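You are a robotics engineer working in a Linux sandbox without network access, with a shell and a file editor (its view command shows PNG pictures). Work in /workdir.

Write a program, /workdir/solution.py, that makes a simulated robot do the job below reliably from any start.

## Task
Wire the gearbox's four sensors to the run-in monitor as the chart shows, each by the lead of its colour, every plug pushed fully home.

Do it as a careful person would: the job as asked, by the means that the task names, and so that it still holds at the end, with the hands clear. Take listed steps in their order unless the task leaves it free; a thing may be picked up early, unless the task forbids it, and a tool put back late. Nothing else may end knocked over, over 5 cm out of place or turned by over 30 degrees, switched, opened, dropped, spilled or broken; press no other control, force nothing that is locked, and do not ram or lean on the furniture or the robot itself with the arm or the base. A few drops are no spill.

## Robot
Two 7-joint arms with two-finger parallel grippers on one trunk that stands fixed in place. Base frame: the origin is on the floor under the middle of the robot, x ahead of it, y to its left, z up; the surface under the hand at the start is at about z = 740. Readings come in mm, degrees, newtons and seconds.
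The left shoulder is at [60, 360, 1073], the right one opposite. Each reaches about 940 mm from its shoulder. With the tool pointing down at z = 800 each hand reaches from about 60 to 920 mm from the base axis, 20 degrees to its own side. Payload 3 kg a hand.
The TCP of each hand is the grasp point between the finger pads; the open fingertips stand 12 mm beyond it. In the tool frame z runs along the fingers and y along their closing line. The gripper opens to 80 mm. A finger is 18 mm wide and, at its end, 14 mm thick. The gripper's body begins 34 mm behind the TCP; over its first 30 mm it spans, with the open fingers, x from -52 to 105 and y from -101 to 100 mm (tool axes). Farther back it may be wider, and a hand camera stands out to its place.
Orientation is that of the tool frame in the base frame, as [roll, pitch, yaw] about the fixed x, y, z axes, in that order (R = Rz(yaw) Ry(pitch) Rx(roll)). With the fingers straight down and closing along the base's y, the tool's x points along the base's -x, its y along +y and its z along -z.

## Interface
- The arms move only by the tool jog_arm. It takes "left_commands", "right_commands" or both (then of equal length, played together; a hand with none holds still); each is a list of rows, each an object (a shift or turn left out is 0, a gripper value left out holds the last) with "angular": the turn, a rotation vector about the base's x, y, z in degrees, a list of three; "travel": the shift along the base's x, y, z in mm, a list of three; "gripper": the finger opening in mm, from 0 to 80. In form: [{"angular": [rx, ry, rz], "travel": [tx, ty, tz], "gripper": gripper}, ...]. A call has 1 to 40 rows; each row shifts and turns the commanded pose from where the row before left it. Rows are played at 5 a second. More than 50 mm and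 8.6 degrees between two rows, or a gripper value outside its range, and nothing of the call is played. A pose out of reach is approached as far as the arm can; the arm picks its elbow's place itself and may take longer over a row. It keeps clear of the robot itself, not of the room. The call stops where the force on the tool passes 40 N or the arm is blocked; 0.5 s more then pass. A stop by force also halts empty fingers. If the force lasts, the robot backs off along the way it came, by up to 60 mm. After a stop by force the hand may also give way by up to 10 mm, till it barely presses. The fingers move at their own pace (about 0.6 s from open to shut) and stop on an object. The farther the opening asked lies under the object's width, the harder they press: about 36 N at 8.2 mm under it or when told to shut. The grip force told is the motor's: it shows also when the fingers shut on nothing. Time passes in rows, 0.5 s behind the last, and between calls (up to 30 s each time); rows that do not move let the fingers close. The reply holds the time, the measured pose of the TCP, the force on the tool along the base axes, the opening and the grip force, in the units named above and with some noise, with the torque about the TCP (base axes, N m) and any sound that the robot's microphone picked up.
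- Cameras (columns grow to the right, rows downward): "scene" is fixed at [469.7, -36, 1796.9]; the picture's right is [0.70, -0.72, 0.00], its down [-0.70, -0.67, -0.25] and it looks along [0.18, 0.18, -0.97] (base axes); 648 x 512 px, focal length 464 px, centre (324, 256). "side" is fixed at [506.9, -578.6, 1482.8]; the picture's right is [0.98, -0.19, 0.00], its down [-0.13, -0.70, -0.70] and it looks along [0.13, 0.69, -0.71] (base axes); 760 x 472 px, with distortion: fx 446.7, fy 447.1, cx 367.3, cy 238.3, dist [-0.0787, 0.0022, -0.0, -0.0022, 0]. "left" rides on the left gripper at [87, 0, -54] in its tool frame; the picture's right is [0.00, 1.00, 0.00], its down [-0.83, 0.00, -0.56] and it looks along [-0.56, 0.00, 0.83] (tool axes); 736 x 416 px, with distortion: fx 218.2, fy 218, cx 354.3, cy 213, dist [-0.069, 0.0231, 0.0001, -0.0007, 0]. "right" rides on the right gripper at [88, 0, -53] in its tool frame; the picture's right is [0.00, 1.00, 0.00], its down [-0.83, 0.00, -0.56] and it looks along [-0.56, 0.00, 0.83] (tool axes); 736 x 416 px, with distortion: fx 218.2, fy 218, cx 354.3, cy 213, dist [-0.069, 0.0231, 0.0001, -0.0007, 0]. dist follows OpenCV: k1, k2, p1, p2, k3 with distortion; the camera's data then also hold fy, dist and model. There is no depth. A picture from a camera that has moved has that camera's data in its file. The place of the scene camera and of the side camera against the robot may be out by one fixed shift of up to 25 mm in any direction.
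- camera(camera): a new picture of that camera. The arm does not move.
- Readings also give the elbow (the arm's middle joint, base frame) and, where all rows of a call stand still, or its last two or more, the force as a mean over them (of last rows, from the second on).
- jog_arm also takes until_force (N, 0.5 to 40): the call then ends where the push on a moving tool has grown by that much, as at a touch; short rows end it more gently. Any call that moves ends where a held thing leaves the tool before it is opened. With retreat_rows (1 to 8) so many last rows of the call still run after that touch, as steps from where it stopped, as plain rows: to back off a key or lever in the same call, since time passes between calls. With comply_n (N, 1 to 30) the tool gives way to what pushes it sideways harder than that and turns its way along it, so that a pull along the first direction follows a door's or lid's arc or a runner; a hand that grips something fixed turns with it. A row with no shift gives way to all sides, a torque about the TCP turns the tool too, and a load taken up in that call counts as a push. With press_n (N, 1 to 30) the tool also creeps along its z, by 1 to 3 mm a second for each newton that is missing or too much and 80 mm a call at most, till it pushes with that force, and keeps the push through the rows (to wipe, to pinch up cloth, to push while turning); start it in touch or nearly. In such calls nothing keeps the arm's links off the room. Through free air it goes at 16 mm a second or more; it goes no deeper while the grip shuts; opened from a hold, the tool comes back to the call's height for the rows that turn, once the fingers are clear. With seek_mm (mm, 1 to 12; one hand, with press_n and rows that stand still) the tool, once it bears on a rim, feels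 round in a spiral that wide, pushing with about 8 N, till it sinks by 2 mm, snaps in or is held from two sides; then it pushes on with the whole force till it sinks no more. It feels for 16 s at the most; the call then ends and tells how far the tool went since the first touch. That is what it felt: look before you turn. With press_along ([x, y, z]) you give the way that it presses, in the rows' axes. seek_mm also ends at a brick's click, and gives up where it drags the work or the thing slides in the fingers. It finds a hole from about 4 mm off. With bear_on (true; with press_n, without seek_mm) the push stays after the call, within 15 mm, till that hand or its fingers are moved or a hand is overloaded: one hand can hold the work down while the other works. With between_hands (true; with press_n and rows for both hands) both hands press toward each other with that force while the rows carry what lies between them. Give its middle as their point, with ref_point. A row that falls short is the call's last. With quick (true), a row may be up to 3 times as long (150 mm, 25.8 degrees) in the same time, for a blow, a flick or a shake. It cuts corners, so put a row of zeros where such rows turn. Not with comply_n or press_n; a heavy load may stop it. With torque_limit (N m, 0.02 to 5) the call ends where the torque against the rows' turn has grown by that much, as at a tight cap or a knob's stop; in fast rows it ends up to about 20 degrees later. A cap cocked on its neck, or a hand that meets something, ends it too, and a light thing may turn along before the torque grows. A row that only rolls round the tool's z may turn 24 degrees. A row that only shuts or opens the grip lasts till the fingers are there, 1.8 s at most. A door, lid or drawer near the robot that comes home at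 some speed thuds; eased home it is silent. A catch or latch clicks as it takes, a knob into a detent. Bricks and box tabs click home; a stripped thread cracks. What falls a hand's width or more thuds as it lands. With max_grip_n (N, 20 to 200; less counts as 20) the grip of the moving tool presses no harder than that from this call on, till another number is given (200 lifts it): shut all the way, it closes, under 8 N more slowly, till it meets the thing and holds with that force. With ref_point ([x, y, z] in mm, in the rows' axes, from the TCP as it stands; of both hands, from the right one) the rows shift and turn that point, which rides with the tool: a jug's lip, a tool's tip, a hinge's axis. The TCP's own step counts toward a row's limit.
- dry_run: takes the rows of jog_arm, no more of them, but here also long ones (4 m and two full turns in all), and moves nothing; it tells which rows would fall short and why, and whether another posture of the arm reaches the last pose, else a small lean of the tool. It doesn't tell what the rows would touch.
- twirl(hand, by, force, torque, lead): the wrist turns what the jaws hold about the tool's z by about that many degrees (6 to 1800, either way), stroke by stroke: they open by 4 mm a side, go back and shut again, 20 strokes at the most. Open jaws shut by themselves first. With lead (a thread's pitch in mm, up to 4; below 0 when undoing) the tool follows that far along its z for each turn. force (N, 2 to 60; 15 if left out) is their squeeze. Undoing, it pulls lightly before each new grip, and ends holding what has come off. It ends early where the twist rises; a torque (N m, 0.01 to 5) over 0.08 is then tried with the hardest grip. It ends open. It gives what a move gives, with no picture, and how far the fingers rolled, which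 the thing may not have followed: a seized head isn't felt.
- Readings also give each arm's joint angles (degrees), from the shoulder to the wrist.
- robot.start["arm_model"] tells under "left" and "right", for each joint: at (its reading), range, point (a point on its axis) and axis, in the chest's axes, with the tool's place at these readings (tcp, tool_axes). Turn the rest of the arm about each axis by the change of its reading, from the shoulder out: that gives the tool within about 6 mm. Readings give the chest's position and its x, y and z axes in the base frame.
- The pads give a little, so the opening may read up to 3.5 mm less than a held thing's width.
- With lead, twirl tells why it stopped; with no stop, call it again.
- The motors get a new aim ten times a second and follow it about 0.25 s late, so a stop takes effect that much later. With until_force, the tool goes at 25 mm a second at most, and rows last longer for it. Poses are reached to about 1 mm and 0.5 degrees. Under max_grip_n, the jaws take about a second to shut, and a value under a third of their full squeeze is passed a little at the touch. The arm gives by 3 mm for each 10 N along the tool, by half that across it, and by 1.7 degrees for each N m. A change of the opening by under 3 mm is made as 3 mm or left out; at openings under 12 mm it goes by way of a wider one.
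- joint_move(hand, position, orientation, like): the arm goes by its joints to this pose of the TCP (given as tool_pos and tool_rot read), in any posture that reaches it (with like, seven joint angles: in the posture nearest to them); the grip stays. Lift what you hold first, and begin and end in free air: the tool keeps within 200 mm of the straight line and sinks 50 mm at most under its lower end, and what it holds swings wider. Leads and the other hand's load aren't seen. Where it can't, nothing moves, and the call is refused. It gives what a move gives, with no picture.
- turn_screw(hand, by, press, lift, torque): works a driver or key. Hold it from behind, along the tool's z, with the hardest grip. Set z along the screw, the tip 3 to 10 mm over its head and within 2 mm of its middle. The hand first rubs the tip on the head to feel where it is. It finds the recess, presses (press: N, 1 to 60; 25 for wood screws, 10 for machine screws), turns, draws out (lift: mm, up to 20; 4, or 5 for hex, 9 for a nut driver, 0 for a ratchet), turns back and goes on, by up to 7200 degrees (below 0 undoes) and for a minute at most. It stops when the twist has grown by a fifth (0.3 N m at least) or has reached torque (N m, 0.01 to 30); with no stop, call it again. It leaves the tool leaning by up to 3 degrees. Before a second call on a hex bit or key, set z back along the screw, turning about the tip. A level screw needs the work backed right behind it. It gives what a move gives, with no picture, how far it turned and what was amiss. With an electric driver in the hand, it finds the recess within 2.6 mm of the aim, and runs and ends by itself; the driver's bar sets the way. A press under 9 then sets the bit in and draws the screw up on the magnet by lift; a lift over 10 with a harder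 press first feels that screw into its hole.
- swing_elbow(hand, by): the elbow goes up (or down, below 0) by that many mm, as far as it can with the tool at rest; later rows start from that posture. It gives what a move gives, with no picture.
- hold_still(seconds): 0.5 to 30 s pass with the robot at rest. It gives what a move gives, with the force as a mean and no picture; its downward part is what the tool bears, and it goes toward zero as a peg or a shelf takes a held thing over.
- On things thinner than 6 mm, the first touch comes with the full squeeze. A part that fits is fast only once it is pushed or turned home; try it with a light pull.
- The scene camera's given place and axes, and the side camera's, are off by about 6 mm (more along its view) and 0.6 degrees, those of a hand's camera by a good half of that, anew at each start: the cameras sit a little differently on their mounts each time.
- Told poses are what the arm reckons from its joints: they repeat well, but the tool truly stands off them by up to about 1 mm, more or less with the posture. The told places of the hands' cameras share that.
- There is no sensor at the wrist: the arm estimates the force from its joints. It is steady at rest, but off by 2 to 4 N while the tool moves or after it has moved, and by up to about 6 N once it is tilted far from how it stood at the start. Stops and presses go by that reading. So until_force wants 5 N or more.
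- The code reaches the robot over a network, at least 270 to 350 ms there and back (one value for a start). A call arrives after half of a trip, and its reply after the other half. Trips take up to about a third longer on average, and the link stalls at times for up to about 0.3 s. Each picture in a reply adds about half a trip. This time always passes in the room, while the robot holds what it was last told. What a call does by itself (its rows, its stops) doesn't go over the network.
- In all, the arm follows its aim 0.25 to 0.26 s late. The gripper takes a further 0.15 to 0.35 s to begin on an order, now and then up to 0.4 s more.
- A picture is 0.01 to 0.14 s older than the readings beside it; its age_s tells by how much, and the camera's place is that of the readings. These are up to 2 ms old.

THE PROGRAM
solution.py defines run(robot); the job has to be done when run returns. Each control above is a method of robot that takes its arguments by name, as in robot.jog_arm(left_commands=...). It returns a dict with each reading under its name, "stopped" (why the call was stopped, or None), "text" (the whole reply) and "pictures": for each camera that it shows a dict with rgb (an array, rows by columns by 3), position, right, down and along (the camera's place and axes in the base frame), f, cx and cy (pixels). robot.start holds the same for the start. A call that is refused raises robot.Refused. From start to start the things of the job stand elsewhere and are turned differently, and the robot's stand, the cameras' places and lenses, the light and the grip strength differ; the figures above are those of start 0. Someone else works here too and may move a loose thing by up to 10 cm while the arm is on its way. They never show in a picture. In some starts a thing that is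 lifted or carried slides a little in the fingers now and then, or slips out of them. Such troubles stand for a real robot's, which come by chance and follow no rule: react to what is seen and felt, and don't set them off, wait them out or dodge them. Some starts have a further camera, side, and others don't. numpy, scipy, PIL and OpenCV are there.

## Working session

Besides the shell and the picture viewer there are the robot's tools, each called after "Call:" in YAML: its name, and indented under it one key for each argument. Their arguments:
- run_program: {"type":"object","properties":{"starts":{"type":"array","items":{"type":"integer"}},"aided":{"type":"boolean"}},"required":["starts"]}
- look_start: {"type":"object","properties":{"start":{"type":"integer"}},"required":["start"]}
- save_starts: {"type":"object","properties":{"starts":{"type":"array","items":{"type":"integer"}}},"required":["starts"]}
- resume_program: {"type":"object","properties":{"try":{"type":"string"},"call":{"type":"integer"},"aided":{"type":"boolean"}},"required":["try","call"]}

Start 0 reads:
time: 0.0
left_tool_pos: [490.3, 349.0, 1129.7]
left_tool_rot: [-180.0, 0.0, -180.0]
left_wrist_force: [0.0, 0.0, 0.0]
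left_torque: [0.0, 0.0, 0.0]
left_width: 79.9
left_grasp_force: 0.0
left_joint angles: [1.1, -22.7, 0.4, 133.6, 0.1, 69.1, 1.4]
left_elbow: [13.9, 359.9, 1396.0]
right_tool_pos: [406.1, -58.8, 1073.5]
right_tool_rot: [180.0, 0.0, 180.0]
right_wrist_force: [0.0, 0.0, 0.0]
right_torque: [0.0, 0.0, 0.0]
right_width: 79.9
right_grasp_force: 0.1
right_joint angles: [31.4, -15.4, 9.1, 135.0, 2.8, 60.4, 38.8]
right_elbow: [48.0, -351.9, 1399.2]
chest position: [-0.1, 0.1, 1072.9]
chest axes: [[1.0, 0.0, 0.0], [0.0, 1.0, 0.0], [0.0, 0.0, 1.0]]
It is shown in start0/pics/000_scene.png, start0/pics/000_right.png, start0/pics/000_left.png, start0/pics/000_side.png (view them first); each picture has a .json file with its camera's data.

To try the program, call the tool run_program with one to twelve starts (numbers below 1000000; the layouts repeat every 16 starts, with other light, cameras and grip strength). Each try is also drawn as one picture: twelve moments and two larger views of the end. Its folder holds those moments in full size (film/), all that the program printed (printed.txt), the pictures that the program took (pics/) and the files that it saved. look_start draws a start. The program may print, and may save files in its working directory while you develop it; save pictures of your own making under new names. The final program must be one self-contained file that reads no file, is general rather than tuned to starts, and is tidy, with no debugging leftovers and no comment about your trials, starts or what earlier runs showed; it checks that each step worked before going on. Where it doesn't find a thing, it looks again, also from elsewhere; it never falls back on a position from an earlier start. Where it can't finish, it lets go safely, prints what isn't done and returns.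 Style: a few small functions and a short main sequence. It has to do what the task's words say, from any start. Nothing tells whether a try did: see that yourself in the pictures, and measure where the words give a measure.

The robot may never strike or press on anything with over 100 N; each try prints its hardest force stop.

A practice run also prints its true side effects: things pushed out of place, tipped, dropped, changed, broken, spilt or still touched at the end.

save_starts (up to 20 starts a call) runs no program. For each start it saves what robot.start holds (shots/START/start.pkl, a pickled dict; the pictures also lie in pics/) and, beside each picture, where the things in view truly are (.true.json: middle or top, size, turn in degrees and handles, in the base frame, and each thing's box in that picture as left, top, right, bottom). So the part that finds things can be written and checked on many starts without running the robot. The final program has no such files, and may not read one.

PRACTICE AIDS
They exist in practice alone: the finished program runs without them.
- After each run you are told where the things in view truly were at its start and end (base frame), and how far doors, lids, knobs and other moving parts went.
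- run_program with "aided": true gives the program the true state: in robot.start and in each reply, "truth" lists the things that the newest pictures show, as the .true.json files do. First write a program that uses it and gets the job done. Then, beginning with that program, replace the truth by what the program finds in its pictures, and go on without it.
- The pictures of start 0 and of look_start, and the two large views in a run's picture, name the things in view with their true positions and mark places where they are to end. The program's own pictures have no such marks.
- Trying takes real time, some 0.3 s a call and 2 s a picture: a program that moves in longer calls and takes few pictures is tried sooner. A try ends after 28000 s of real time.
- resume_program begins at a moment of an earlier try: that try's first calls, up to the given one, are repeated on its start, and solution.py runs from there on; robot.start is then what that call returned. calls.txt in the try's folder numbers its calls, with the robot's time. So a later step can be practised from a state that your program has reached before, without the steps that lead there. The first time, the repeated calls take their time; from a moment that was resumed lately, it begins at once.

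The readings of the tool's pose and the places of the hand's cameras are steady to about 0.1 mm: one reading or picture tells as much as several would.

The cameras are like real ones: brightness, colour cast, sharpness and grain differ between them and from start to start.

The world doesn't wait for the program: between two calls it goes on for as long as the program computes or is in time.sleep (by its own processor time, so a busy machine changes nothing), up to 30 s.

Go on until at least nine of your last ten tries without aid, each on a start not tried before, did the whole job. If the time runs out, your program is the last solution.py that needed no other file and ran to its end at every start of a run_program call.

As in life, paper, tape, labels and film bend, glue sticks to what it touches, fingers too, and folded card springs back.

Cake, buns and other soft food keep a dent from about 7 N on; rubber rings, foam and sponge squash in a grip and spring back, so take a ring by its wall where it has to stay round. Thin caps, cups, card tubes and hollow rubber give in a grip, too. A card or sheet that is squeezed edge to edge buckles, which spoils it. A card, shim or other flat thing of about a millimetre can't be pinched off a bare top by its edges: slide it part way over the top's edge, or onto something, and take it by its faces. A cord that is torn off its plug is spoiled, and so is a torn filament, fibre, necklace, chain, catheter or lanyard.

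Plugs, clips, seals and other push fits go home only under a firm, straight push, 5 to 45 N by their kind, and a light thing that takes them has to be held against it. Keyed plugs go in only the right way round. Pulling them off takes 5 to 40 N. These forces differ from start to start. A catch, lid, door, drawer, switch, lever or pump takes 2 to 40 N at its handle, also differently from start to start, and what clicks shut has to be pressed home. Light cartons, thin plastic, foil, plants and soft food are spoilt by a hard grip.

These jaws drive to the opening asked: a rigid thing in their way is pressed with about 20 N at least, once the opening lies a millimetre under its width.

```bash
cd /workdir; ls -laR . | head -60; for f in start0/pics/*.json; do echo $f; cat $f; echo; done; nproc; free -g; python3 -V; pip list 2>/dev/null
```

```text
.:
total 16
drwxr-xr-x  4 agent agent 4096 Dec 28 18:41 .
drwxr-xr-x 22 root  root  4096 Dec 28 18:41 ..
drwxr-xr-x  2 agent agent 4096 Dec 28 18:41 pics
drwxr-xr-x  3 agent agent 4096 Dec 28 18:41 start0

./pics:
total 8
drwxr-xr-x 2 agent agent 4096 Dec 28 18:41 .
drwxr-xr-x 4 agent agent 4096 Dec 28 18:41 ..

./start0:
total 12
drwxr-xr-x 3 agent agent 4096 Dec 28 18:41 .
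drwxr-xr-x 4 agent agent 4096 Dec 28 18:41 ..
drwxr-xr-x 2 agent agent 4096 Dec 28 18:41 pics

./start0/pics:
total 1912
drwxr-xr-x 2 agent agent   4096 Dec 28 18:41 .
drwxr-xr-x 3 agent agent   4096 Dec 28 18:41 ..
-rw-r--r-- 1 agent agent    271 Jan  1  1970 000_left.json
-rw-r--r-- 1 agent agent 377885 Jan  1  1970 000_left.png
-rw-r--r-- 1 agent agent    271 Jan  1  1970 000_right.json
-rw-r--r-- 1 agent agent 432658 Jan  1  1970 000_right.png
-rw-r--r-- 1 agent agent    196 Jan  1  1970 000_scene.json
-rw-r--r-- 1 agent agent 514120 Jan  1  1970 000_scene.png
-rw-r--r-- 1 agent agent    270 Jan  1  1970 000_side.json
-rw-r--r-- 1 agent agent 598637 Jan  1  1970 000_side.png
start0/pics/000_left.json
{"position": [403.6, 349.0, 1182.5], "right": [-0.003, 1.0, -0.0006], "down": [0.8267, 0.0028, 0.5627], "along": [0.5627, 0.0011, -0.8267], "f": 218.2, "cx": 354.3, "cy": 213.0, "fy": 218.0, "dist": [-0.069, 0.0231, 0.0001, -0.0007, 0], "model": "radial", "age_s": 0.025}
start0/pics/000_right.json
{"position": [317.8, -58.7, 1126.4], "right": [-0.0017, 1.0, -0.0011], "down": [0.8271, 0.002, 0.5621], "along": [0.5621, 0.0001, -0.8271], "f": 218.2, "cx": 354.3, "cy": 213.0, "fy": 218.0, "dist": [-0.069, 0.0231, 0.0001, -0.0007, 0], "model": "radial", "age_s": 0.026}
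start0/pics/000_scene.json
{"position": [469.7, -36.0, 1796.9], "right": [0.6951, -0.7189, 0.0], "down": [-0.6956, -0.6725, -0.2528], "along": [0.1817, 0.1757, -0.9675], "f": 464.3, "cx": 324.0, "cy": 256.0, "age_s": 0.047}
start0/pics/000_side.json
{"position": [506.9, -578.6, 1482.8], "right": [0.9827, -0.1851, 0.0], "down": [-0.1314, -0.6977, -0.7042], "along": [0.1304, 0.692, -0.71], "f": 446.7, "cx": 367.3, "cy": 238.3, "fy": 447.1, "dist": [-0.0787, 0.0022, -0.0, -0.0022, 0], "model": "radial", "age_s": 0.03}
2
               total        used        free      shared  buff/cache   available
Mem:               3           0           3           0           0           3
Swap:              0           0           0
Python 3.13.15
```

View /workdir/start0/pics/000_scene.png

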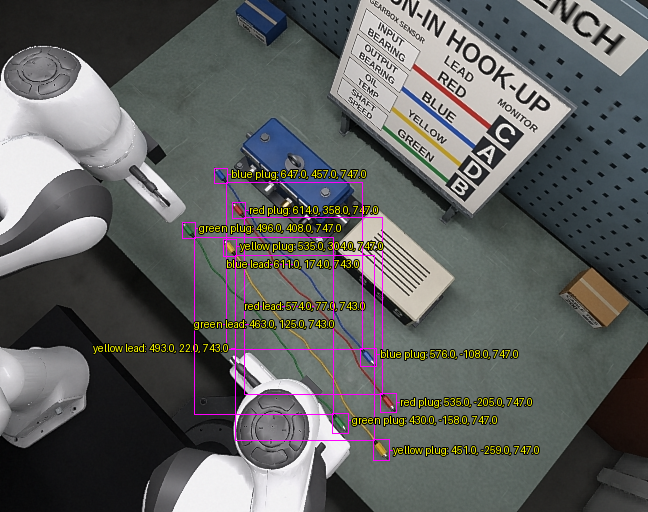

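View /workdir/start0/pics/000_right.png

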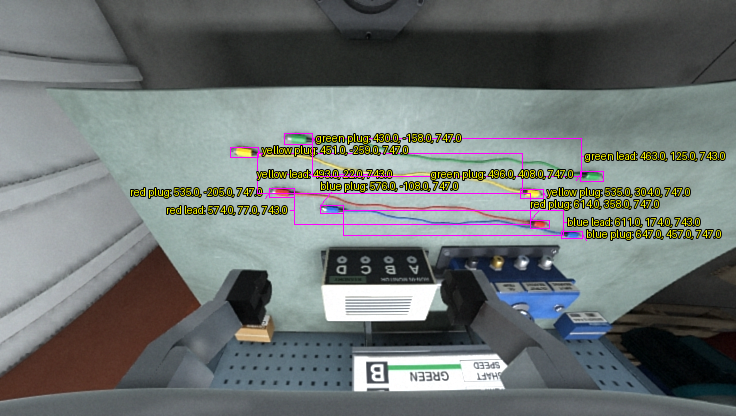

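View /workdir/start0/pics/000_left.png

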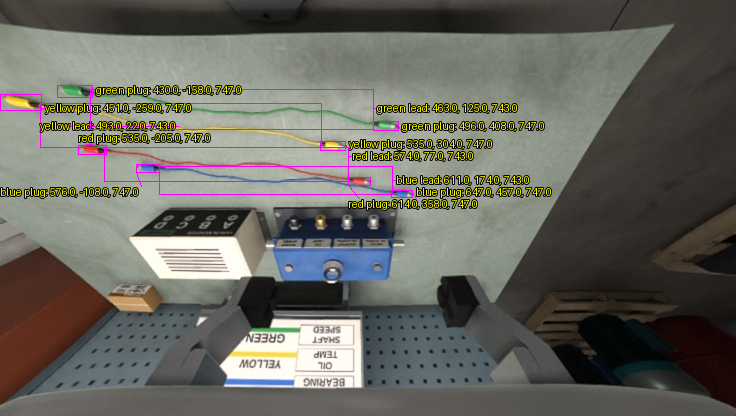

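View /workdir/start0/pics/000_side.png

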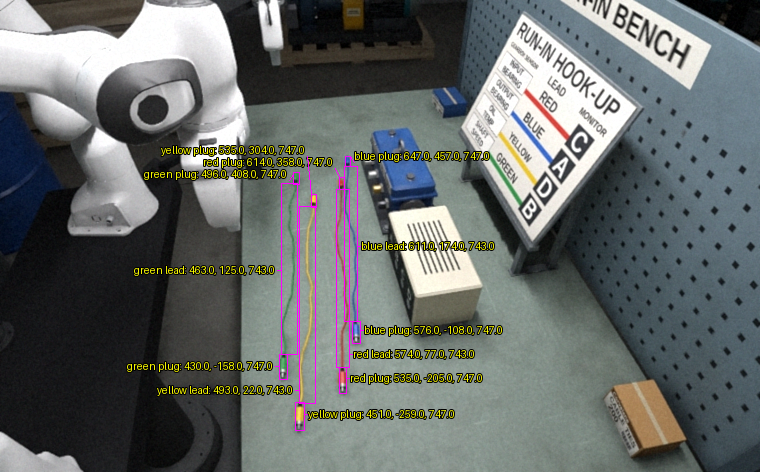

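Call:
save_starts:
  starts: [0,1,2,3,4,5,6,7,8,9,10,11,12,13,14,15]

```text
shots/0: start.pkl, pics/000_scene.true.json, pics/000_right.true.json, pics/000_left.true.json, pics/000_side.true.json
shots/1: start.pkl, pics/000_scene.true.json, pics/000_right.true.json, pics/000_left.true.json, pics/000_side.true.json
shots/2: start.pkl, pics/000_scene.true.json, pics/000_right.true.json, pics/000_left.true.json, pics/000_side.true.json
shots/3: start.pkl, pics/000_scene.true.json, pics/000_right.true.json, pics/000_left.true.json, pics/000_side.true.json
shots/4: start.pkl, pics/000_scene.true.json, pics/000_right.true.json, pics/000_left.true.json, pics/000_side.true.json
shots/5: start.pkl, pics/000_scene.true.json, pics/000_right.true.json, pics/000_left.true.json, pics/000_side.true.json
shots/6: start.pkl, pics/000_scene.true.json, pics/000_right.true.json, pics/000_left.true.json, pics/000_side.true.json
shots/7: start.pkl, pics/000_scene.true.json, pics/000_right.true.json, pics/000_left.true.json, pics/000_side.true.json
shots/8: start.pkl, pics/000_scene.true.json, pics/000_right.true.json, pics/000_left.true.json, pics/000_side.true.json
shots/9: start.pkl, pics/000_scene.true.json, pics/000_right.true.json, pics/000_left.true.json, pics/000_side.true.json
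shots/10: start.pkl, pics/000_scene.true.json, pics/000_right.true.json, pics/000_left.true.json, pics/000_side.true.json
shots/11: start.pkl, pics/000_scene.true.json, pics/000_right.true.json, pics/000_left.true.json, pics/000_side.true.json
shots/12: start.pkl, pics/000_scene.true.json, pics/000_right.true.json, pics/000_left.true.json, pics/000_side.true.json
shots/13: start.pkl, pics/000_scene.true.json, pics/000_right.true.json, pics/000_left.true.json, pics/000_side.true.json
shots/14: start.pkl, pics/000_scene.true.json, pics/000_right.true.json, pics/000_left.true.json, pics/000_side.true.json
shots/15: start.pkl, pics/000_scene.true.json, pics/000_right.true.json, pics/000_left.true.json, pics/000_side.true.json
```

```bash
cd /workdir; mkdir -p v; python3 -c "
import pickle, cv2, numpy as np
for cam in ['scene','right','left','side']:
  for g in range(4):
    ims=[]
    for s in range(4*g,4*g+4):
        d=pickle.load(open(f'shots/{s}/start.pkl','rb'))
        im=d['pictures'][cam]['rgb'][:,:,::-1].copy()
        cv2.putText(im,str(s),(5,25),0,1,(0,255,255),2)
        ims.append(im)
    h=max(i.shape[0] for i in ims); w=max(i.shape[1] for i in ims)
    ims=[np.pad(i,((0,h-i.shape[0]),(0,w-i.shape[1]),(0,0))) for i in ims]
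    cv2.imwrite(f'v/{cam}{g}.png',np.vstack([np.hstack(ims[:2]),np.hstack(ims[2:])]))
for s in range(16):
    d=pickle.load(open(f'shots/{s}/start.pkl','rb'))
    print(s,d['left_tool_pos'],d['left_tool_rot'],d['right_tool_pos'],d['right_tool_rot'],d['chest position'],[(k,v['rgb'].shape[:2],v['f']) for k,v in d['pictures'].items()], d['pictures']['scene']['position'])
"

```

```text
0 [490.3, 349.0, 1129.7] [-180.0, 0.0, -180.0] [406.1, -58.8, 1073.5] [180.0, 0.0, 180.0] [-0.1, 0.1, 1072.9] [('scene', (512, 648), 464.3), ('right', (416, 736), 218.2), ('left', (416, 736), 218.2), ('side', (472, 760), 446.7)] [ 469.7  -36.  1796.9]
1 [492.7, 226.4, 1111.0] [180.0, 0.0, 180.0] [549.9, -109.4, 1082.0] [180.0, 0.0, 180.0] [-0.1, -0.1, 1072.9] [('scene', (512, 648), 511.6), ('right', (416, 736), 218.2), ('left', (416, 736), 218.2), ('side', (472, 760), 443.1)] [ 546.8  292.8 1775.4]
2 [478.2, 196.5, 1124.1] [180.0, -0.1, -180.0] [452.9, -269.1, 1141.0] [-180.0, 0.0, 180.0] [0.1, 0.0, 1073.0] [('scene', (512, 648), 475.2), ('right', (416, 736), 218.2), ('left', (416, 736), 218.2), ('side', (472, 760), 448.9)] [ 488.1   17.4 1830. ]
3 [613.7, 322.3, 1064.0] [180.0, 0.0, -180.0] [585.4, -231.3, 1088.6] [180.0, 0.0, -179.9] [-0.3, 0.0, 1072.9] [('scene', (512, 648), 500.1), ('right', (416, 736), 218.2), ('left', (416, 736), 218.2), ('side', (472, 760), 460.2)] [ 558.1  -44.7 1818.9]
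4 [580.4, 237.4, 1051.0] [-179.9, 0.1, -179.6] [592.2, -222.9, 1074.6] [-180.0, 0.0, -180.0] [0.0, 0.0, 1073.1] [('scene', (512, 648), 462.7), ('right', (416, 736), 218.2), ('left', (416, 736), 218.2), ('side', (472, 760), 607.8)] [ 349.7  -16.  1806.8]
5 [548.8, 332.4, 1058.7] [179.9, 0.0, 179.9] [579.8, -193.8, 1109.0] [-179.9, 0.0, -179.9] [0.1, 0.1, 1073.1] [('scene', (512, 648), 443.5), ('right', (416, 736), 218.2), ('left', (416, 736), 218.2), ('side', (472, 760), 607.8)] [ 577.4   70.4 1804.6]
6 [502.9, 210.8, 1136.0] [-180.0, 0.0, -180.0] [482.0, -204.4, 1119.6] [-180.0, 0.0, 180.0] [0.2, -0.1, 1073.0] [('scene', (512, 648), 524.8), ('right', (416, 736), 218.2), ('left', (416, 736), 218.2), ('side', (472, 760), 607.8)] [ 567.2  273.8 1800.1]
7 [506.4, 311.4, 1126.5] [180.0, 0.0, 180.0] [483.6, -34.9, 1039.1] [180.0, 0.0, -180.0] [0.0, 0.2, 1072.9] [('scene', (512, 648), 458.2), ('right', (416, 736), 218.2), ('left', (416, 736), 218.2), ('side', (472, 760), 597.7)] [ 530.7  448.3 1774.5]
8 [569.7, 158.8, 1095.7] [-180.0, 0.1, 180.0] [493.3, -225.8, 1059.5] [179.9, 0.1, 180.0] [0.0, 0.2, 1073.1] [('scene', (512, 648), 703.4), ('right', (416, 736), 218.2), ('left', (416, 736), 218.2), ('side', (472, 760), 492.6)] [  193.9 -1014.9  1596.4]
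9 [483.6, 258.7, 1057.7] [180.0, 0.0, -180.0] [608.0, -224.0, 1085.8] [180.0, -0.1, -180.0] [0.2, 0.1, 1073.0] [('scene', (512, 648), 521.4), ('right', (416, 736), 218.2), ('left', (416, 736), 218.2), ('side', (472, 760), 607.8)] [ 514.4  175.  1857.3]
10 [545.6, 368.1, 1129.6] [180.0, 0.1, -179.9] [585.0, -96.4, 1101.0] [-180.0, 0.0, -180.0] [0.2, 0.2, 1072.9] [('scene', (512, 648), 394.3), ('right', (416, 736), 218.2), ('left', (416, 736), 218.2), ('side', (472, 760), 607.8)] [ 520.3  156.  1821.3]
11 [473.2, 334.0, 1109.8] [-180.0, 0.0, -179.9] [530.0, -111.3, 1039.5] [180.0, 0.1, 179.9] [-0.1, -0.0, 1072.7] [('scene', (512, 648), 528.3), ('right', (416, 736), 218.2), ('left', (416, 736), 218.2), ('side', (472, 760), 443.0)] [ 674.7  293.4 1749.4]
12 [557.4, 393.9, 1072.7] [180.0, -0.1, 179.9] [672.5, -102.6, 1114.6] [-179.9, 0.0, 180.0] [-0.1, 0.0, 1072.9] [('scene', (512, 648), 484.9), ('right', (416, 736), 218.2), ('left', (416, 736), 218.2), ('side', (472, 760), 607.8)] [ 355.2   25.7 1783.7]
13 [531.7, 204.1, 1122.1] [-180.0, -0.1, 179.9] [623.3, -276.0, 1132.4] [-180.0, 0.0, -180.0] [0.1, 0.2, 1072.9] [('scene', (512, 648), 493.2), ('right', (416, 736), 218.2), ('left', (416, 736), 218.2), ('side', (472, 760), 512.6)] [ 516.   102.7 1831.4]
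14 [558.3, 207.9, 1063.9] [180.0, -0.1, 180.0] [602.6, -218.5, 1079.8] [179.9, 0.0, 179.9] [-0.1, 0.1, 1072.9] [('scene', (512, 648), 474.7), ('right', (416, 736), 218.2), ('left', (416, 736), 218.2), ('side', (472, 760), 607.3)] [ 577.7  167.3 1802.4]
15 [464.5, 266.7, 1133.6] [180.0, -0.1, -179.9] [595.7, -184.2, 1111.2] [179.9, 0.0, 180.0] [0.1, -0.0, 1073.0] [('scene', (512, 648), 463.6), ('right', (416, 736), 218.2), ('left', (416, 736), 218.2), ('side', (472, 760), 470.5)] [ 210.7   24.6 1722.4]
```

View /workdir/v/scene0.png

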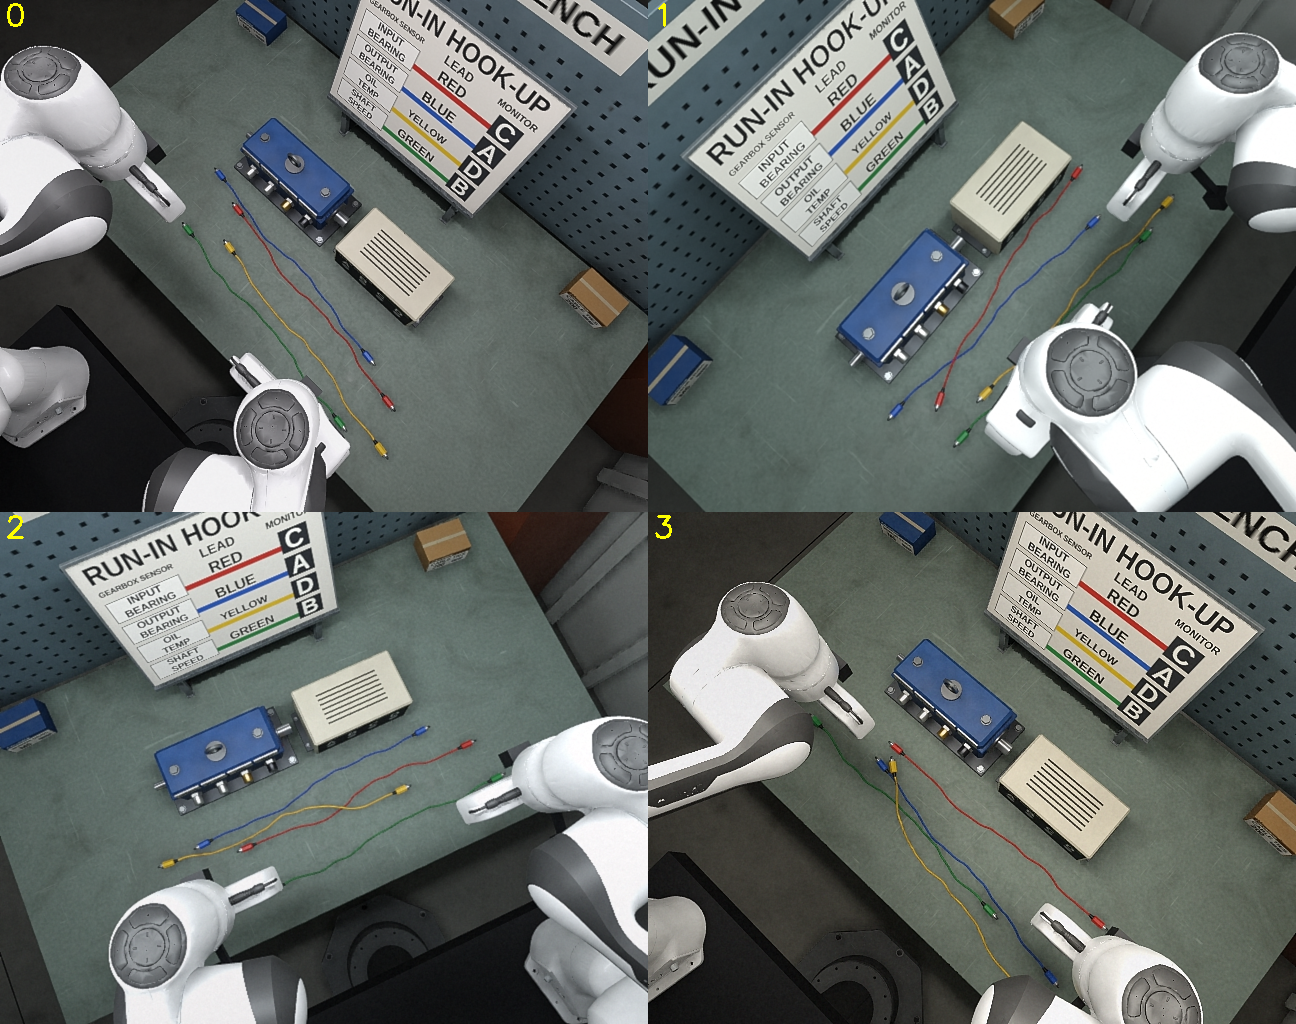

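View /workdir/v/scene1.png

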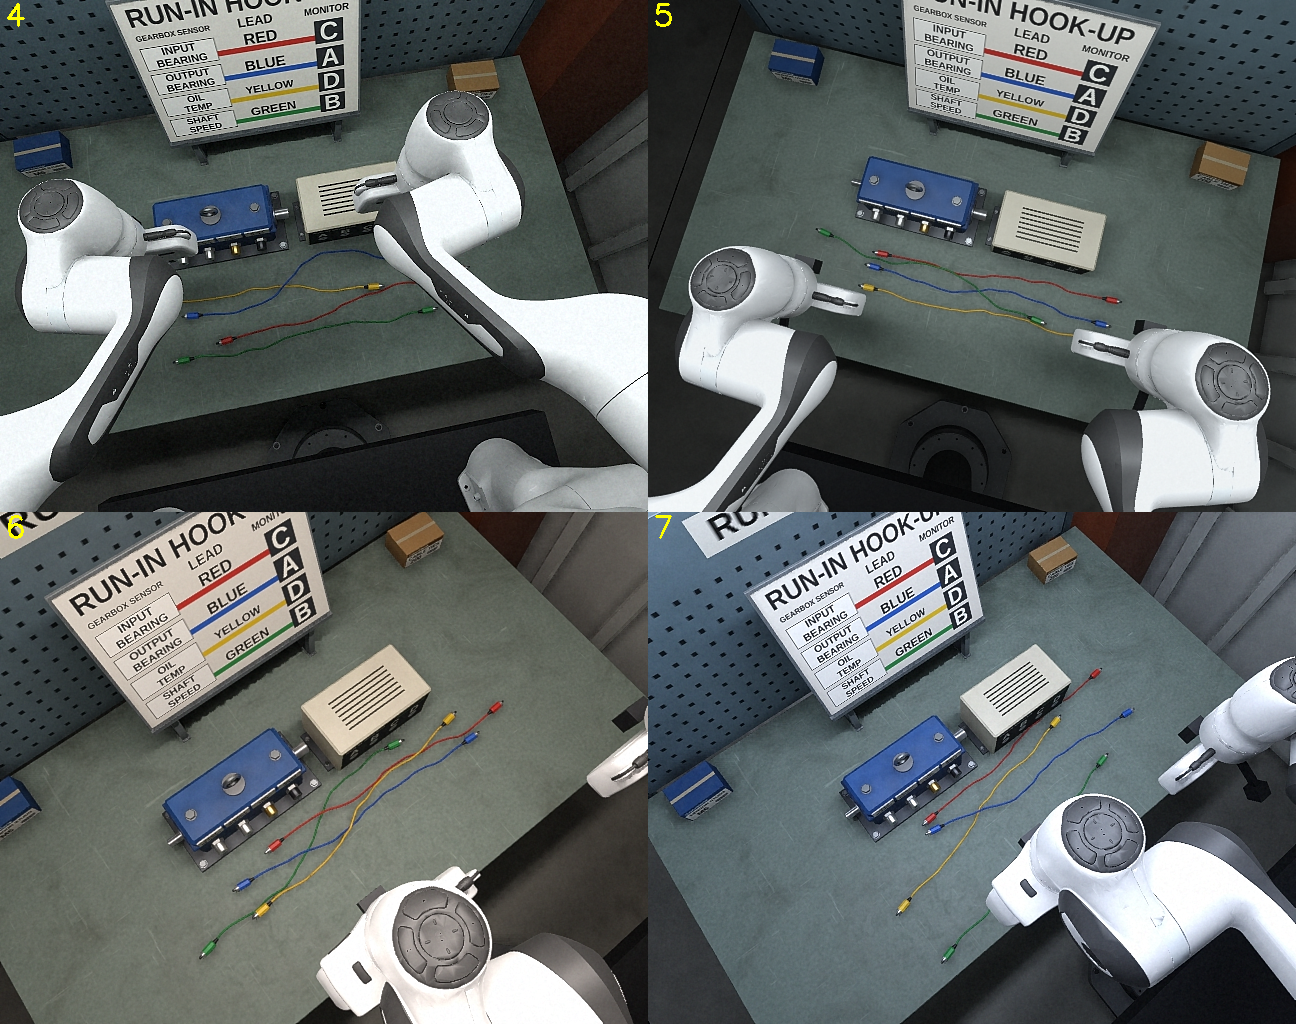

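View /workdir/v/scene2.png

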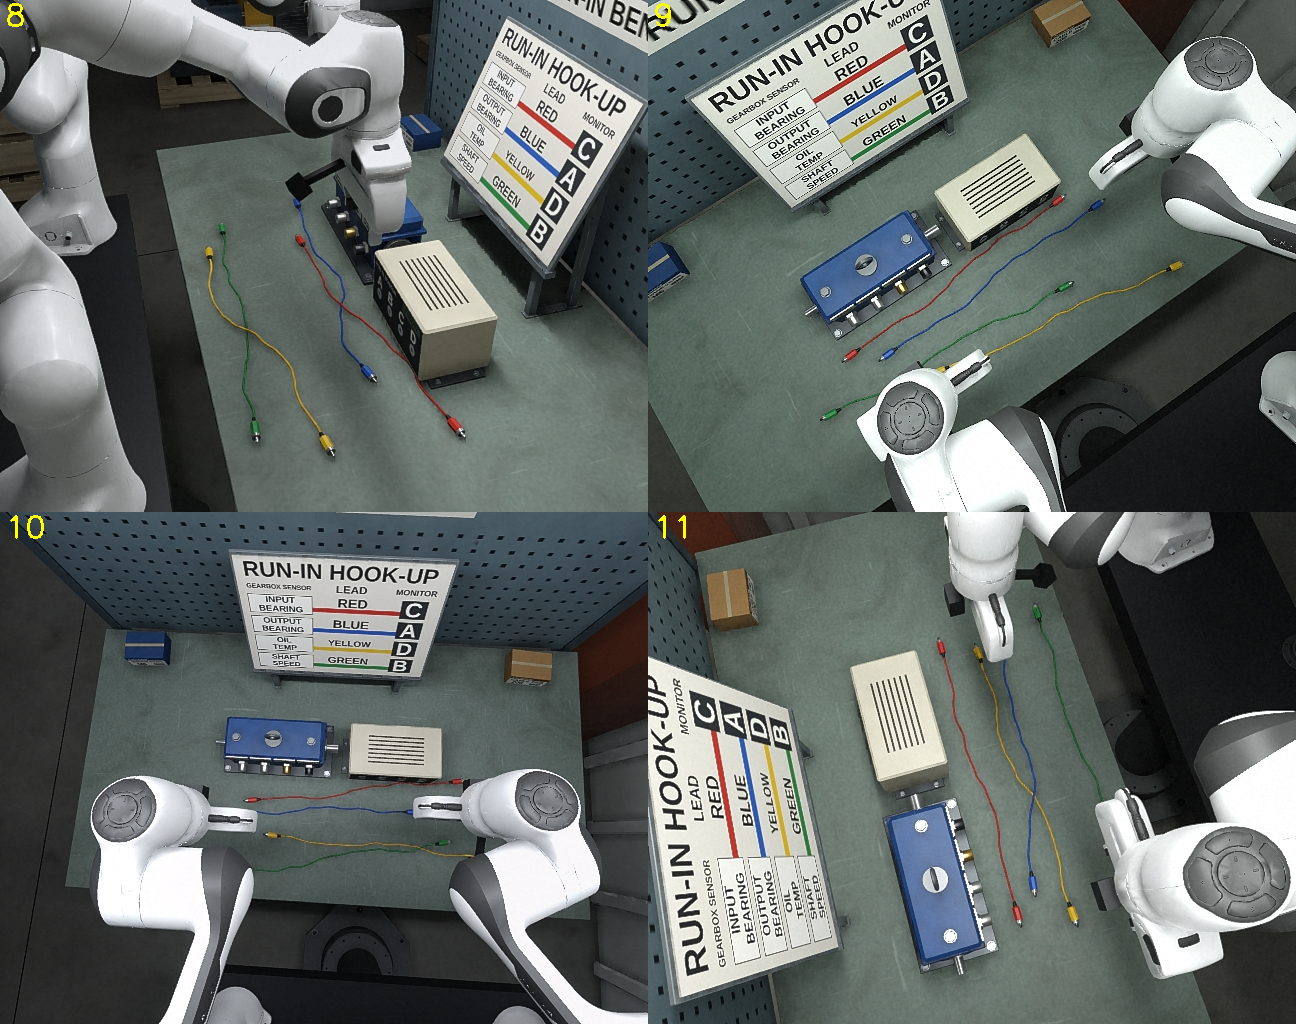

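View /workdir/v/scene3.png

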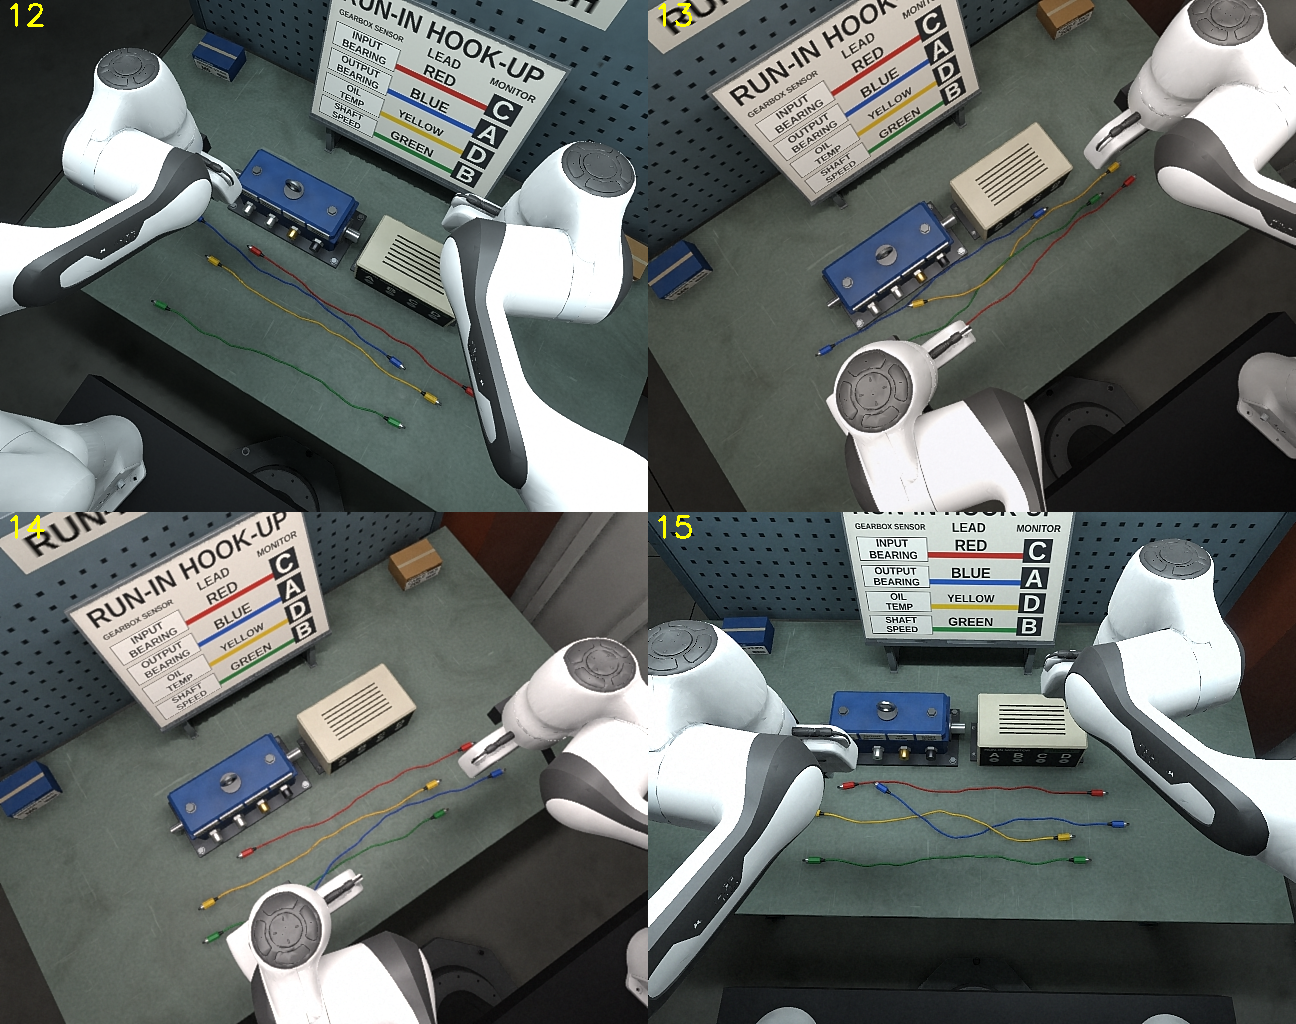

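```bash
cd /workdir; python3 -c "
import json
for s in range(16):
    seen={}
    for c in ['scene','left','right','side']:
        for t in json.load(open(f'shots/{s}/pics/000_{c}.true.json'))['things']:
            seen[(t['name'],tuple(t['centre']))]=t
    print(s)
    for k,t in seen.items():
        if 'lead' not in k[0]: print('   ',k,t.get('yaw'),t.get('tilt'),t.get('size'),t.get('foot_top_z'))
" | awk '{printf "%s\n",$0}' | head -80
python3 -c "
import pickle, cv2, numpy as np
ims=[]
for s,cam,box in [(0,'left',(110,180,430,330)),(0,'right',(300,220,620,370))]:
    d=pickle.load(open(f'shots/{s}/start.pkl','rb'))
    im=d['pictures'][cam]['rgb'][:,:,::-1]
    c=im[box[1]:box[3],box[0]:box[2]][::-1,::-1]
    ims.append(cv2.resize(c,None,fx=4,fy=4,interpolation=cv2.INTER_CUBIC))
cv2.imwrite('v/a.png',np.vstack(ims))
"

```

```text
0
    ('red plug', (614.0, 358.0, 747.0)) -8.0 90 [15.0, 15.0, 50.0] [737.0, 757.0]
    ('red plug', (535.0, -205.0, 747.0)) -8.0 90 [15.0, 15.0, 50.0] [737.0, 757.0]
    ('blue plug', (647.0, 457.0, 747.0)) -7.0 90 [15.0, 15.0, 50.0] [737.0, 757.0]
    ('blue plug', (576.0, -108.0, 747.0)) -7.0 90 [15.0, 15.0, 50.0] [737.0, 757.0]
    ('yellow plug', (535.0, 304.0, 747.0)) -8.0 90 [15.0, 15.0, 50.0] [737.0, 757.0]
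    ('yellow plug', (451.0, -259.0, 747.0)) -8.0 90 [15.0, 15.0, 50.0] [737.0, 757.0]
    ('green plug', (496.0, 408.0, 747.0)) -6.0 90 [15.0, 15.0, 50.0] [737.0, 757.0]
    ('green plug', (430.0, -158.0, 747.0)) -6.0 90 [15.0, 15.0, 50.0] [737.0, 757.0]
1
    ('red plug', (588.0, 357.0, 747.0)) 19.0 89 [15.0, 15.0, 50.0] [737.0, 758.0]
    ('red plug', (671.0, -205.0, 747.0)) 5.0 90 [15.0, 15.0, 50.0] [737.0, 757.0]
    ('blue plug', (641.0, 429.0, 747.0)) -1.0 90 [15.0, 15.0, 50.0] [737.0, 757.0]
    ('blue plug', (574.0, -136.0, 747.0)) -6.0 90 [15.0, 15.0, 50.0] [737.0, 757.0]
    ('yellow plug', (526.0, 291.0, 747.0)) -4.0 90 [15.0, 15.0, 50.0] [737.0, 757.0]
    ('yellow plug', (477.0, -277.0, 747.0)) -5.0 90 [15.0, 15.0, 50.0] [737.0, 757.0]
    ('green plug', (508.0, 384.0, 747.0)) -3.0 90 [15.0, 15.0, 50.0] [737.0, 757.0]
    ('green plug', (469.0, -184.0, 747.0)) -4.0 90 [15.0, 15.0, 50.0] [737.0, 757.0]
2
    ('red plug', (555.0, 189.0, 747.0)) -1.0 90 [15.0, 15.0, 50.0] [737.0, 757.0]
    ('red plug', (560.0, -376.0, 747.0)) 1.0 90 [15.0, 15.0, 50.0] [737.0, 757.0]
    ('blue plug', (603.0, 276.0, 747.0)) 4.0 90 [15.0, 15.0, 50.0] [737.0, 757.0]
    ('blue plug', (634.0, -293.0, 747.0)) 4.0 90 [15.0, 15.0, 50.0] [737.0, 757.0]
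    ('yellow plug', (597.0, 366.0, 747.0)) -5.0 90 [15.0, 15.0, 50.0] [737.0, 757.0]
    ('yellow plug', (528.0, -191.0, 747.0)) 0.0 90 [15.0, 15.0, 50.0] [737.0, 757.0]
    ('green plug', (445.0, 166.0, 747.0)) 2.0 90 [15.0, 15.0, 50.0] [737.0, 757.0]
    ('green plug', (462.0, -403.0, 747.0)) 2.0 90 [15.0, 15.0, 50.0] [737.0, 757.0]
3
    ('red plug', (657.0, 284.0, 747.0)) 2.0 90 [15.0, 15.0, 50.0] [737.0, 757.0]
    ('red plug', (668.0, -285.0, 747.0)) 1.0 90 [15.0, 15.0, 50.0] [737.0, 757.0]
    ('blue plug', (608.0, 281.0, 747.0)) -8.0 90 [15.0, 15.0, 50.0] [737.0, 757.0]
    ('blue plug', (521.0, -281.0, 747.0)) -8.0 90 [15.0, 15.0, 50.0] [737.0, 757.0]
    ('yellow plug', (622.0, 261.0, 748.0)) -43.0 88 [15.0, 15.0, 50.0] [737.0, 758.0]
    ('yellow plug', (455.0, -272.0, 747.0)) -11.0 90 [15.0, 15.0, 50.0] [737.0, 757.0]
    ('green plug', (581.0, 465.0, 747.0)) -4.0 90 [15.0, 15.0, 50.0] [737.0, 757.0]
    ('green plug', (535.0, -103.0, 747.0)) -4.0 90 [15.0, 15.0, 50.0] [737.0, 757.0]
4
    ('red plug', (450.0, 177.0, 747.0)) 6.0 90 [15.0, 15.0, 50.0] [737.0, 757.0]
    ('red plug', (509.0, -389.0, 747.0)) 6.0 90 [15.0, 15.0, 50.0] [737.0, 757.0]
    ('blue plug', (521.0, 246.0, 747.0)) -6.0 90 [15.0, 15.0, 50.0] [737.0, 757.0]
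    ('blue plug', (544.0, -285.0, 747.0)) -24.0 90 [15.0, 15.0, 50.0] [737.0, 757.0]
    ('yellow plug', (581.0, 383.0, 747.0)) -7.0 90 [15.0, 15.0, 50.0] [737.0, 757.0]
    ('yellow plug', (508.0, -181.0, 747.0)) -7.0 90 [15.0, 15.0, 50.0] [737.0, 757.0]
    ('green plug', (425.0, 278.0, 747.0)) 1.0 90 [15.0, 15.0, 50.0] [737.0, 757.0]
    ('green plug', (431.0, -291.0, 747.0)) 1.0 90 [15.0, 15.0, 50.0] [737.0, 757.0]
5
    ('red plug', (664.0, 309.0, 747.0)) 3.0 90 [15.0, 15.0, 50.0] [737.0, 757.0]
    ('red plug', (694.0, -259.0, 747.0)) 3.0 90 [15.0, 15.0, 50.0] [737.0, 757.0]
    ('blue plug', (629.0, 319.0, 747.0)) -1.0 90 [15.0, 15.0, 50.0] [737.0, 757.0]
    ('blue plug', (632.0, -246.0, 747.0)) 0.0 90 [15.0, 15.0, 50.0] [737.0, 757.0]
    ('yellow plug', (577.0, 320.0, 747.0)) 2.0 90 [15.0, 15.0, 50.0] [737.0, 757.0]
    ('yellow plug', (591.0, -250.0, 747.0)) 2.0 90 [15.0, 15.0, 50.0] [737.0, 757.0]
    ('green plug', (680.0, 460.0, 747.0)) -9.0 90 [15.0, 15.0, 50.0] [737.0, 757.0]
    ('green plug', (602.0, -95.0, 747.0)) -7.0 90 [15.0, 15.0, 50.0] [737.0, 757.0]
6
    ('red plug', (741.0, 255.0, 747.0)) 2.0 90 [15.0, 15.0, 50.0] [737.0, 757.0]
    ('red plug', (693.0, -310.0, 747.0)) 4.0 90 [15.0, 15.0, 50.0] [737.0, 757.0]
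    ('blue plug', (716.0, 348.0, 747.0)) -6.0 90 [15.0, 15.0, 50.0] [737.0, 757.0]
    ('blue plug', (673.0, -218.0, 747.0)) -2.0 90 [15.0, 15.0, 50.0] [737.0, 757.0]
    ('yellow plug', (654.0, 347.0, 747.0)) 4.0 90 [15.0, 15.0, 50.0] [737.0, 757.0]
    ('yellow plug', (735.0, -210.0, 747.0)) 9.0 90 [15.0, 15.0, 50.0] [737.0, 757.0]
    ('green plug', (658.0, 469.0, 747.0)) 11.0 90 [15.0, 15.0, 50.0] [737.0, 757.0]
    ('green plug', (762.0, -77.0, 747.0)) -11.0 90 [15.0, 15.0, 50.0] [737.0, 757.0]
7
    ('red plug', (752.0, 369.0, 747.0)) 5.0 90 [15.0, 15.0, 50.0] [737.0, 757.0]
    ('red plug', (795.0, -199.0, 747.0)) 5.0 90 [15.0, 15.0, 50.0] [737.0, 757.0]
    ('blue plug', (725.0, 376.0, 747.0)) -10.0 90 [15.0, 15.0, 50.0] [737.0, 757.0]
    ('blue plug', (663.0, -185.0, 747.0)) -5.0 90 [15.0, 15.0, 50.0] [737.0, 757.0]
    ('yellow plug', (632.0, 530.0, 747.0)) 13.0 90 [15.0, 15.0, 50.0] [737.0, 757.0]
    ('yellow plug', (757.0, -25.0, 747.0)) 13.0 90 [15.0, 15.0, 50.0] [737.0, 757.0]
    ('green plug', (495.0, 511.0, 747.0)) 12.0 90 [15.0, 15.0, 50.0] [737.0, 757.0]
    ('green plug', (610.0, -46.0, 747.0)) 12.0 90 [15.0, 15.0, 50.0] [737.0, 757.0]
8
    ('red plug', (503.0, 178.0, 747.0)) 7.0 90 [15.0, 15.0, 50.0] [737.0, 757.0]
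    ('red plug', (603.0, -379.0, 747.0)) 10.0 90 [15.0, 15.0, 50.0] [737.0, 757.0]
    ('blue plug', (536.0, 326.0, 747.0)) -3.0 90 [15.0, 15.0, 50.0] [737.0, 757.0]
    ('blue plug', (512.0, -232.0, 747.0)) 13.0 90 [15.0, 15.0, 50.0] [737.0, 757.0]
    ('yellow plug', (310.0, 190.0, 747.0)) -5.0 90 [15.0, 15.0, 50.0] [737.0, 757.0]
    ('yellow plug', (402.0, -355.0, 747.0)) 8.0 90 [15.0, 15.0, 50.0] [737.0, 757.0]
    ('green plug', (352.0, 270.0, 747.0)) -4.0 90 [15.0, 15.0, 50.0] [737.0, 757.0]
```

View /workdir/v/a.png

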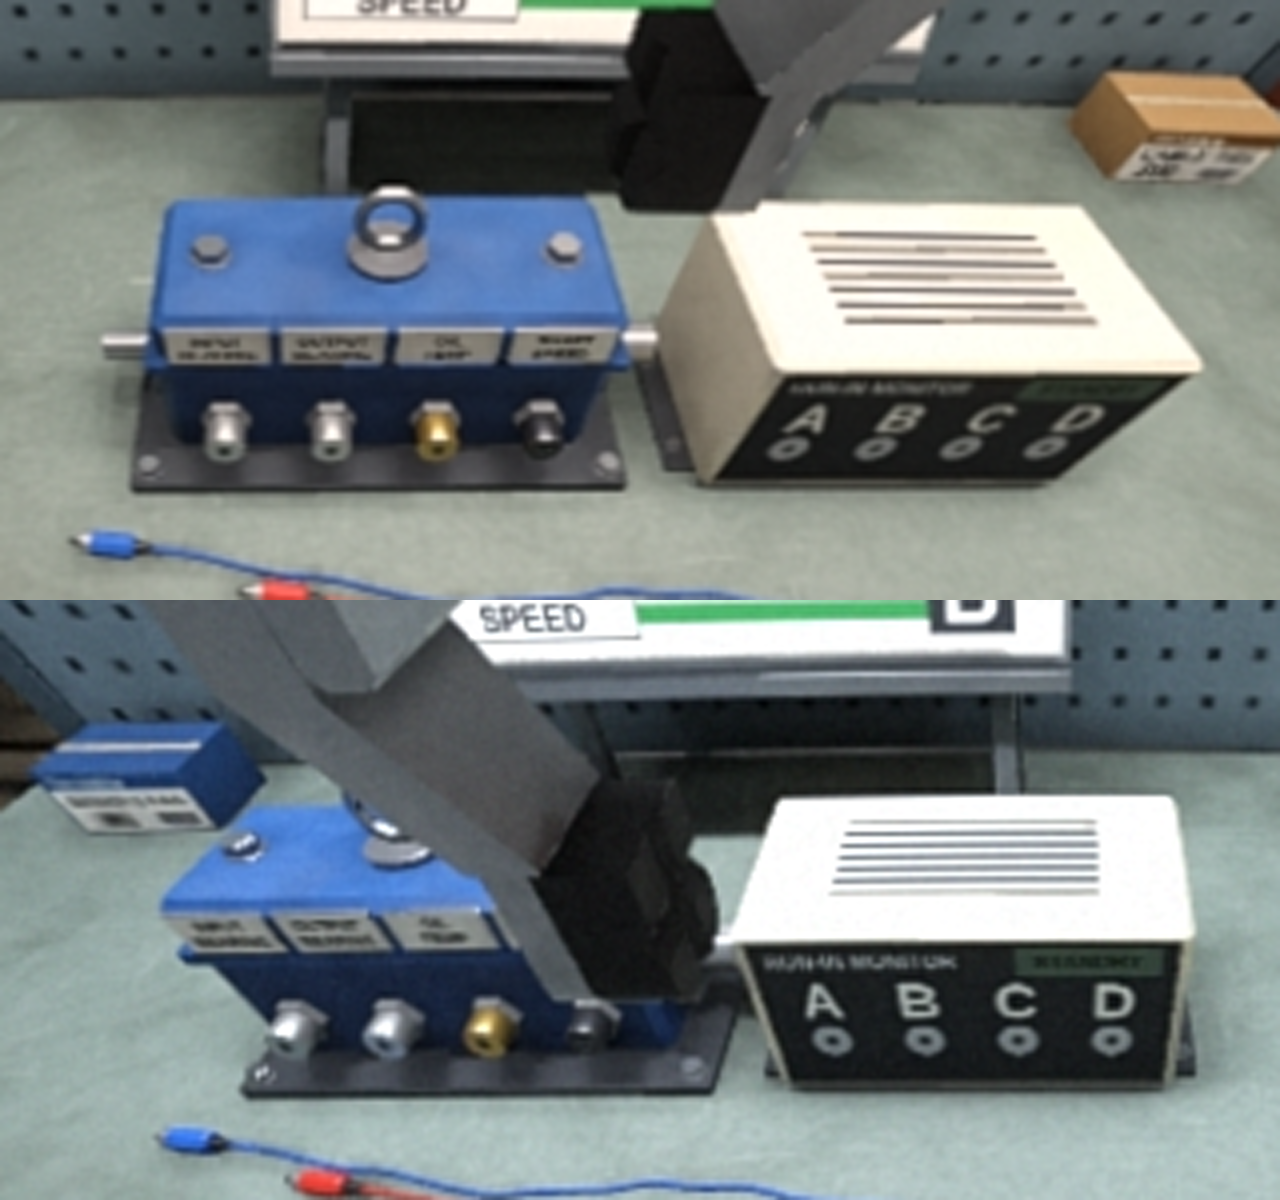

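```bash
cd /workdir; mkdir -p dev; cat > dev/base.py <<'EOF'
import numpy as np, cv2, pickle, time
from scipy.spatial.transform import Rotation as Rot

DOWN = np.diag([-1.0, 1.0, -1.0])

def tool_rot(yaw=0.0, tilt=0.0):
    return Rot.from_euler('z', yaw, degrees=True).as_matrix() @ Rot.from_euler('y', -tilt, degrees=True).as_matrix() @ DOWN

class Bot:
    def __init__(self, robot):
        self.robot = robot; self.last = robot.start; self.n = 0
    def pose(self, hand):
        return np.array(self.last[hand + '_tool_pos'], float), Rot.from_euler('xyz', self.last[hand + '_tool_rot'], degrees=True).as_matrix()
    def jog(self, hand, rows, **kw):
        self.last = self.robot.jog_arm(**{hand + '_commands': rows}, **kw)
        return self.last
    def move(self, hand, pos, R=None, grip=None, step=35.0, turn=7.0, **kw):
        p0, R0 = self.pose(hand)
        d = np.asarray(pos, float) - p0
        w = np.zeros(3) if R is None else Rot.from_matrix(R @ R0.T).as_rotvec(degrees=True)
        n = int(max(1, np.ceil(np.linalg.norm(d) / step), np.ceil(np.linalg.norm(w) / turn)))
        row = {'travel': (d / n).tolist(), 'angular': (w / n).tolist()}
        if grip is not None: row['gripper'] = grip
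        r = self.jog(hand, [row] * n, **kw)
        p1, R1 = self.pose(hand)
        print('move', hand, np.round(pos, 1), 'err', np.round(p1 - pos, 1), 'rot', r[hand + '_tool_rot'], 'F', r[hand + '_wrist_force'], 'w', r[hand+'_width'], 'stop', r['stopped'], 't', r['time'], list(r['pictures']))
        return r
    def snap(self, cam, name=None):
        r = self.robot.camera(camera=cam)
        self.last = {**self.last, **r}
        self.n += 1
        name = name or f's{self.n:02d}_{cam}'
        pickle.dump(r, open(name + '.pkl', 'wb'))
        return r['pictures'][cam]
EOF
cat dev/base.py > solution.py; cat >> solution.py <<'EOF'

def run(robot):
    b = Bot(robot)
    r = b.move('right', [560, -40, 900], tool_rot(0, 0))
    print(r['text'])
    b.snap('right')
    print(b.last['text'])
    b.move('right', [640, -40, 830], tool_rot(0, 15))
    b.snap('right')
    b.move('right', [680, 10, 800], tool_rot(0, 15))
    b.snap('right')
    b.move('right', [680, -70, 800], tool_rot(0, 15))
    b.snap('right')
    b.move('right', [560, -110, 800], tool_rot(-97, 0))
    b.snap('right')
    b.move('right', [500, -150, 950], tool_rot(0, 0))
    b.move('left', [560, 320, 900], tool_rot(0, 0))
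    b.snap('left')
    b.move('left', [640, 320, 830], tool_rot(0, 15))
    b.snap('left')
    b.move('left', [680, 360, 800], tool_rot(0, 15))
    b.snap('left')
    b.move('left', [680, 270, 800], tool_rot(0, 15))
    b.snap('left')
    b.move('left', [520, 200, 900], tool_rot(0, 0))
    b.move('right', [500, -100, 950], tool_rot(90, 40))
    b.snap('right')
    b.move('right', [500, -60, 880], tool_rot(90, 50))
    b.snap('right')
    b.snap('side')
    b.snap('scene')
EOF
```

```text
(no output)
```

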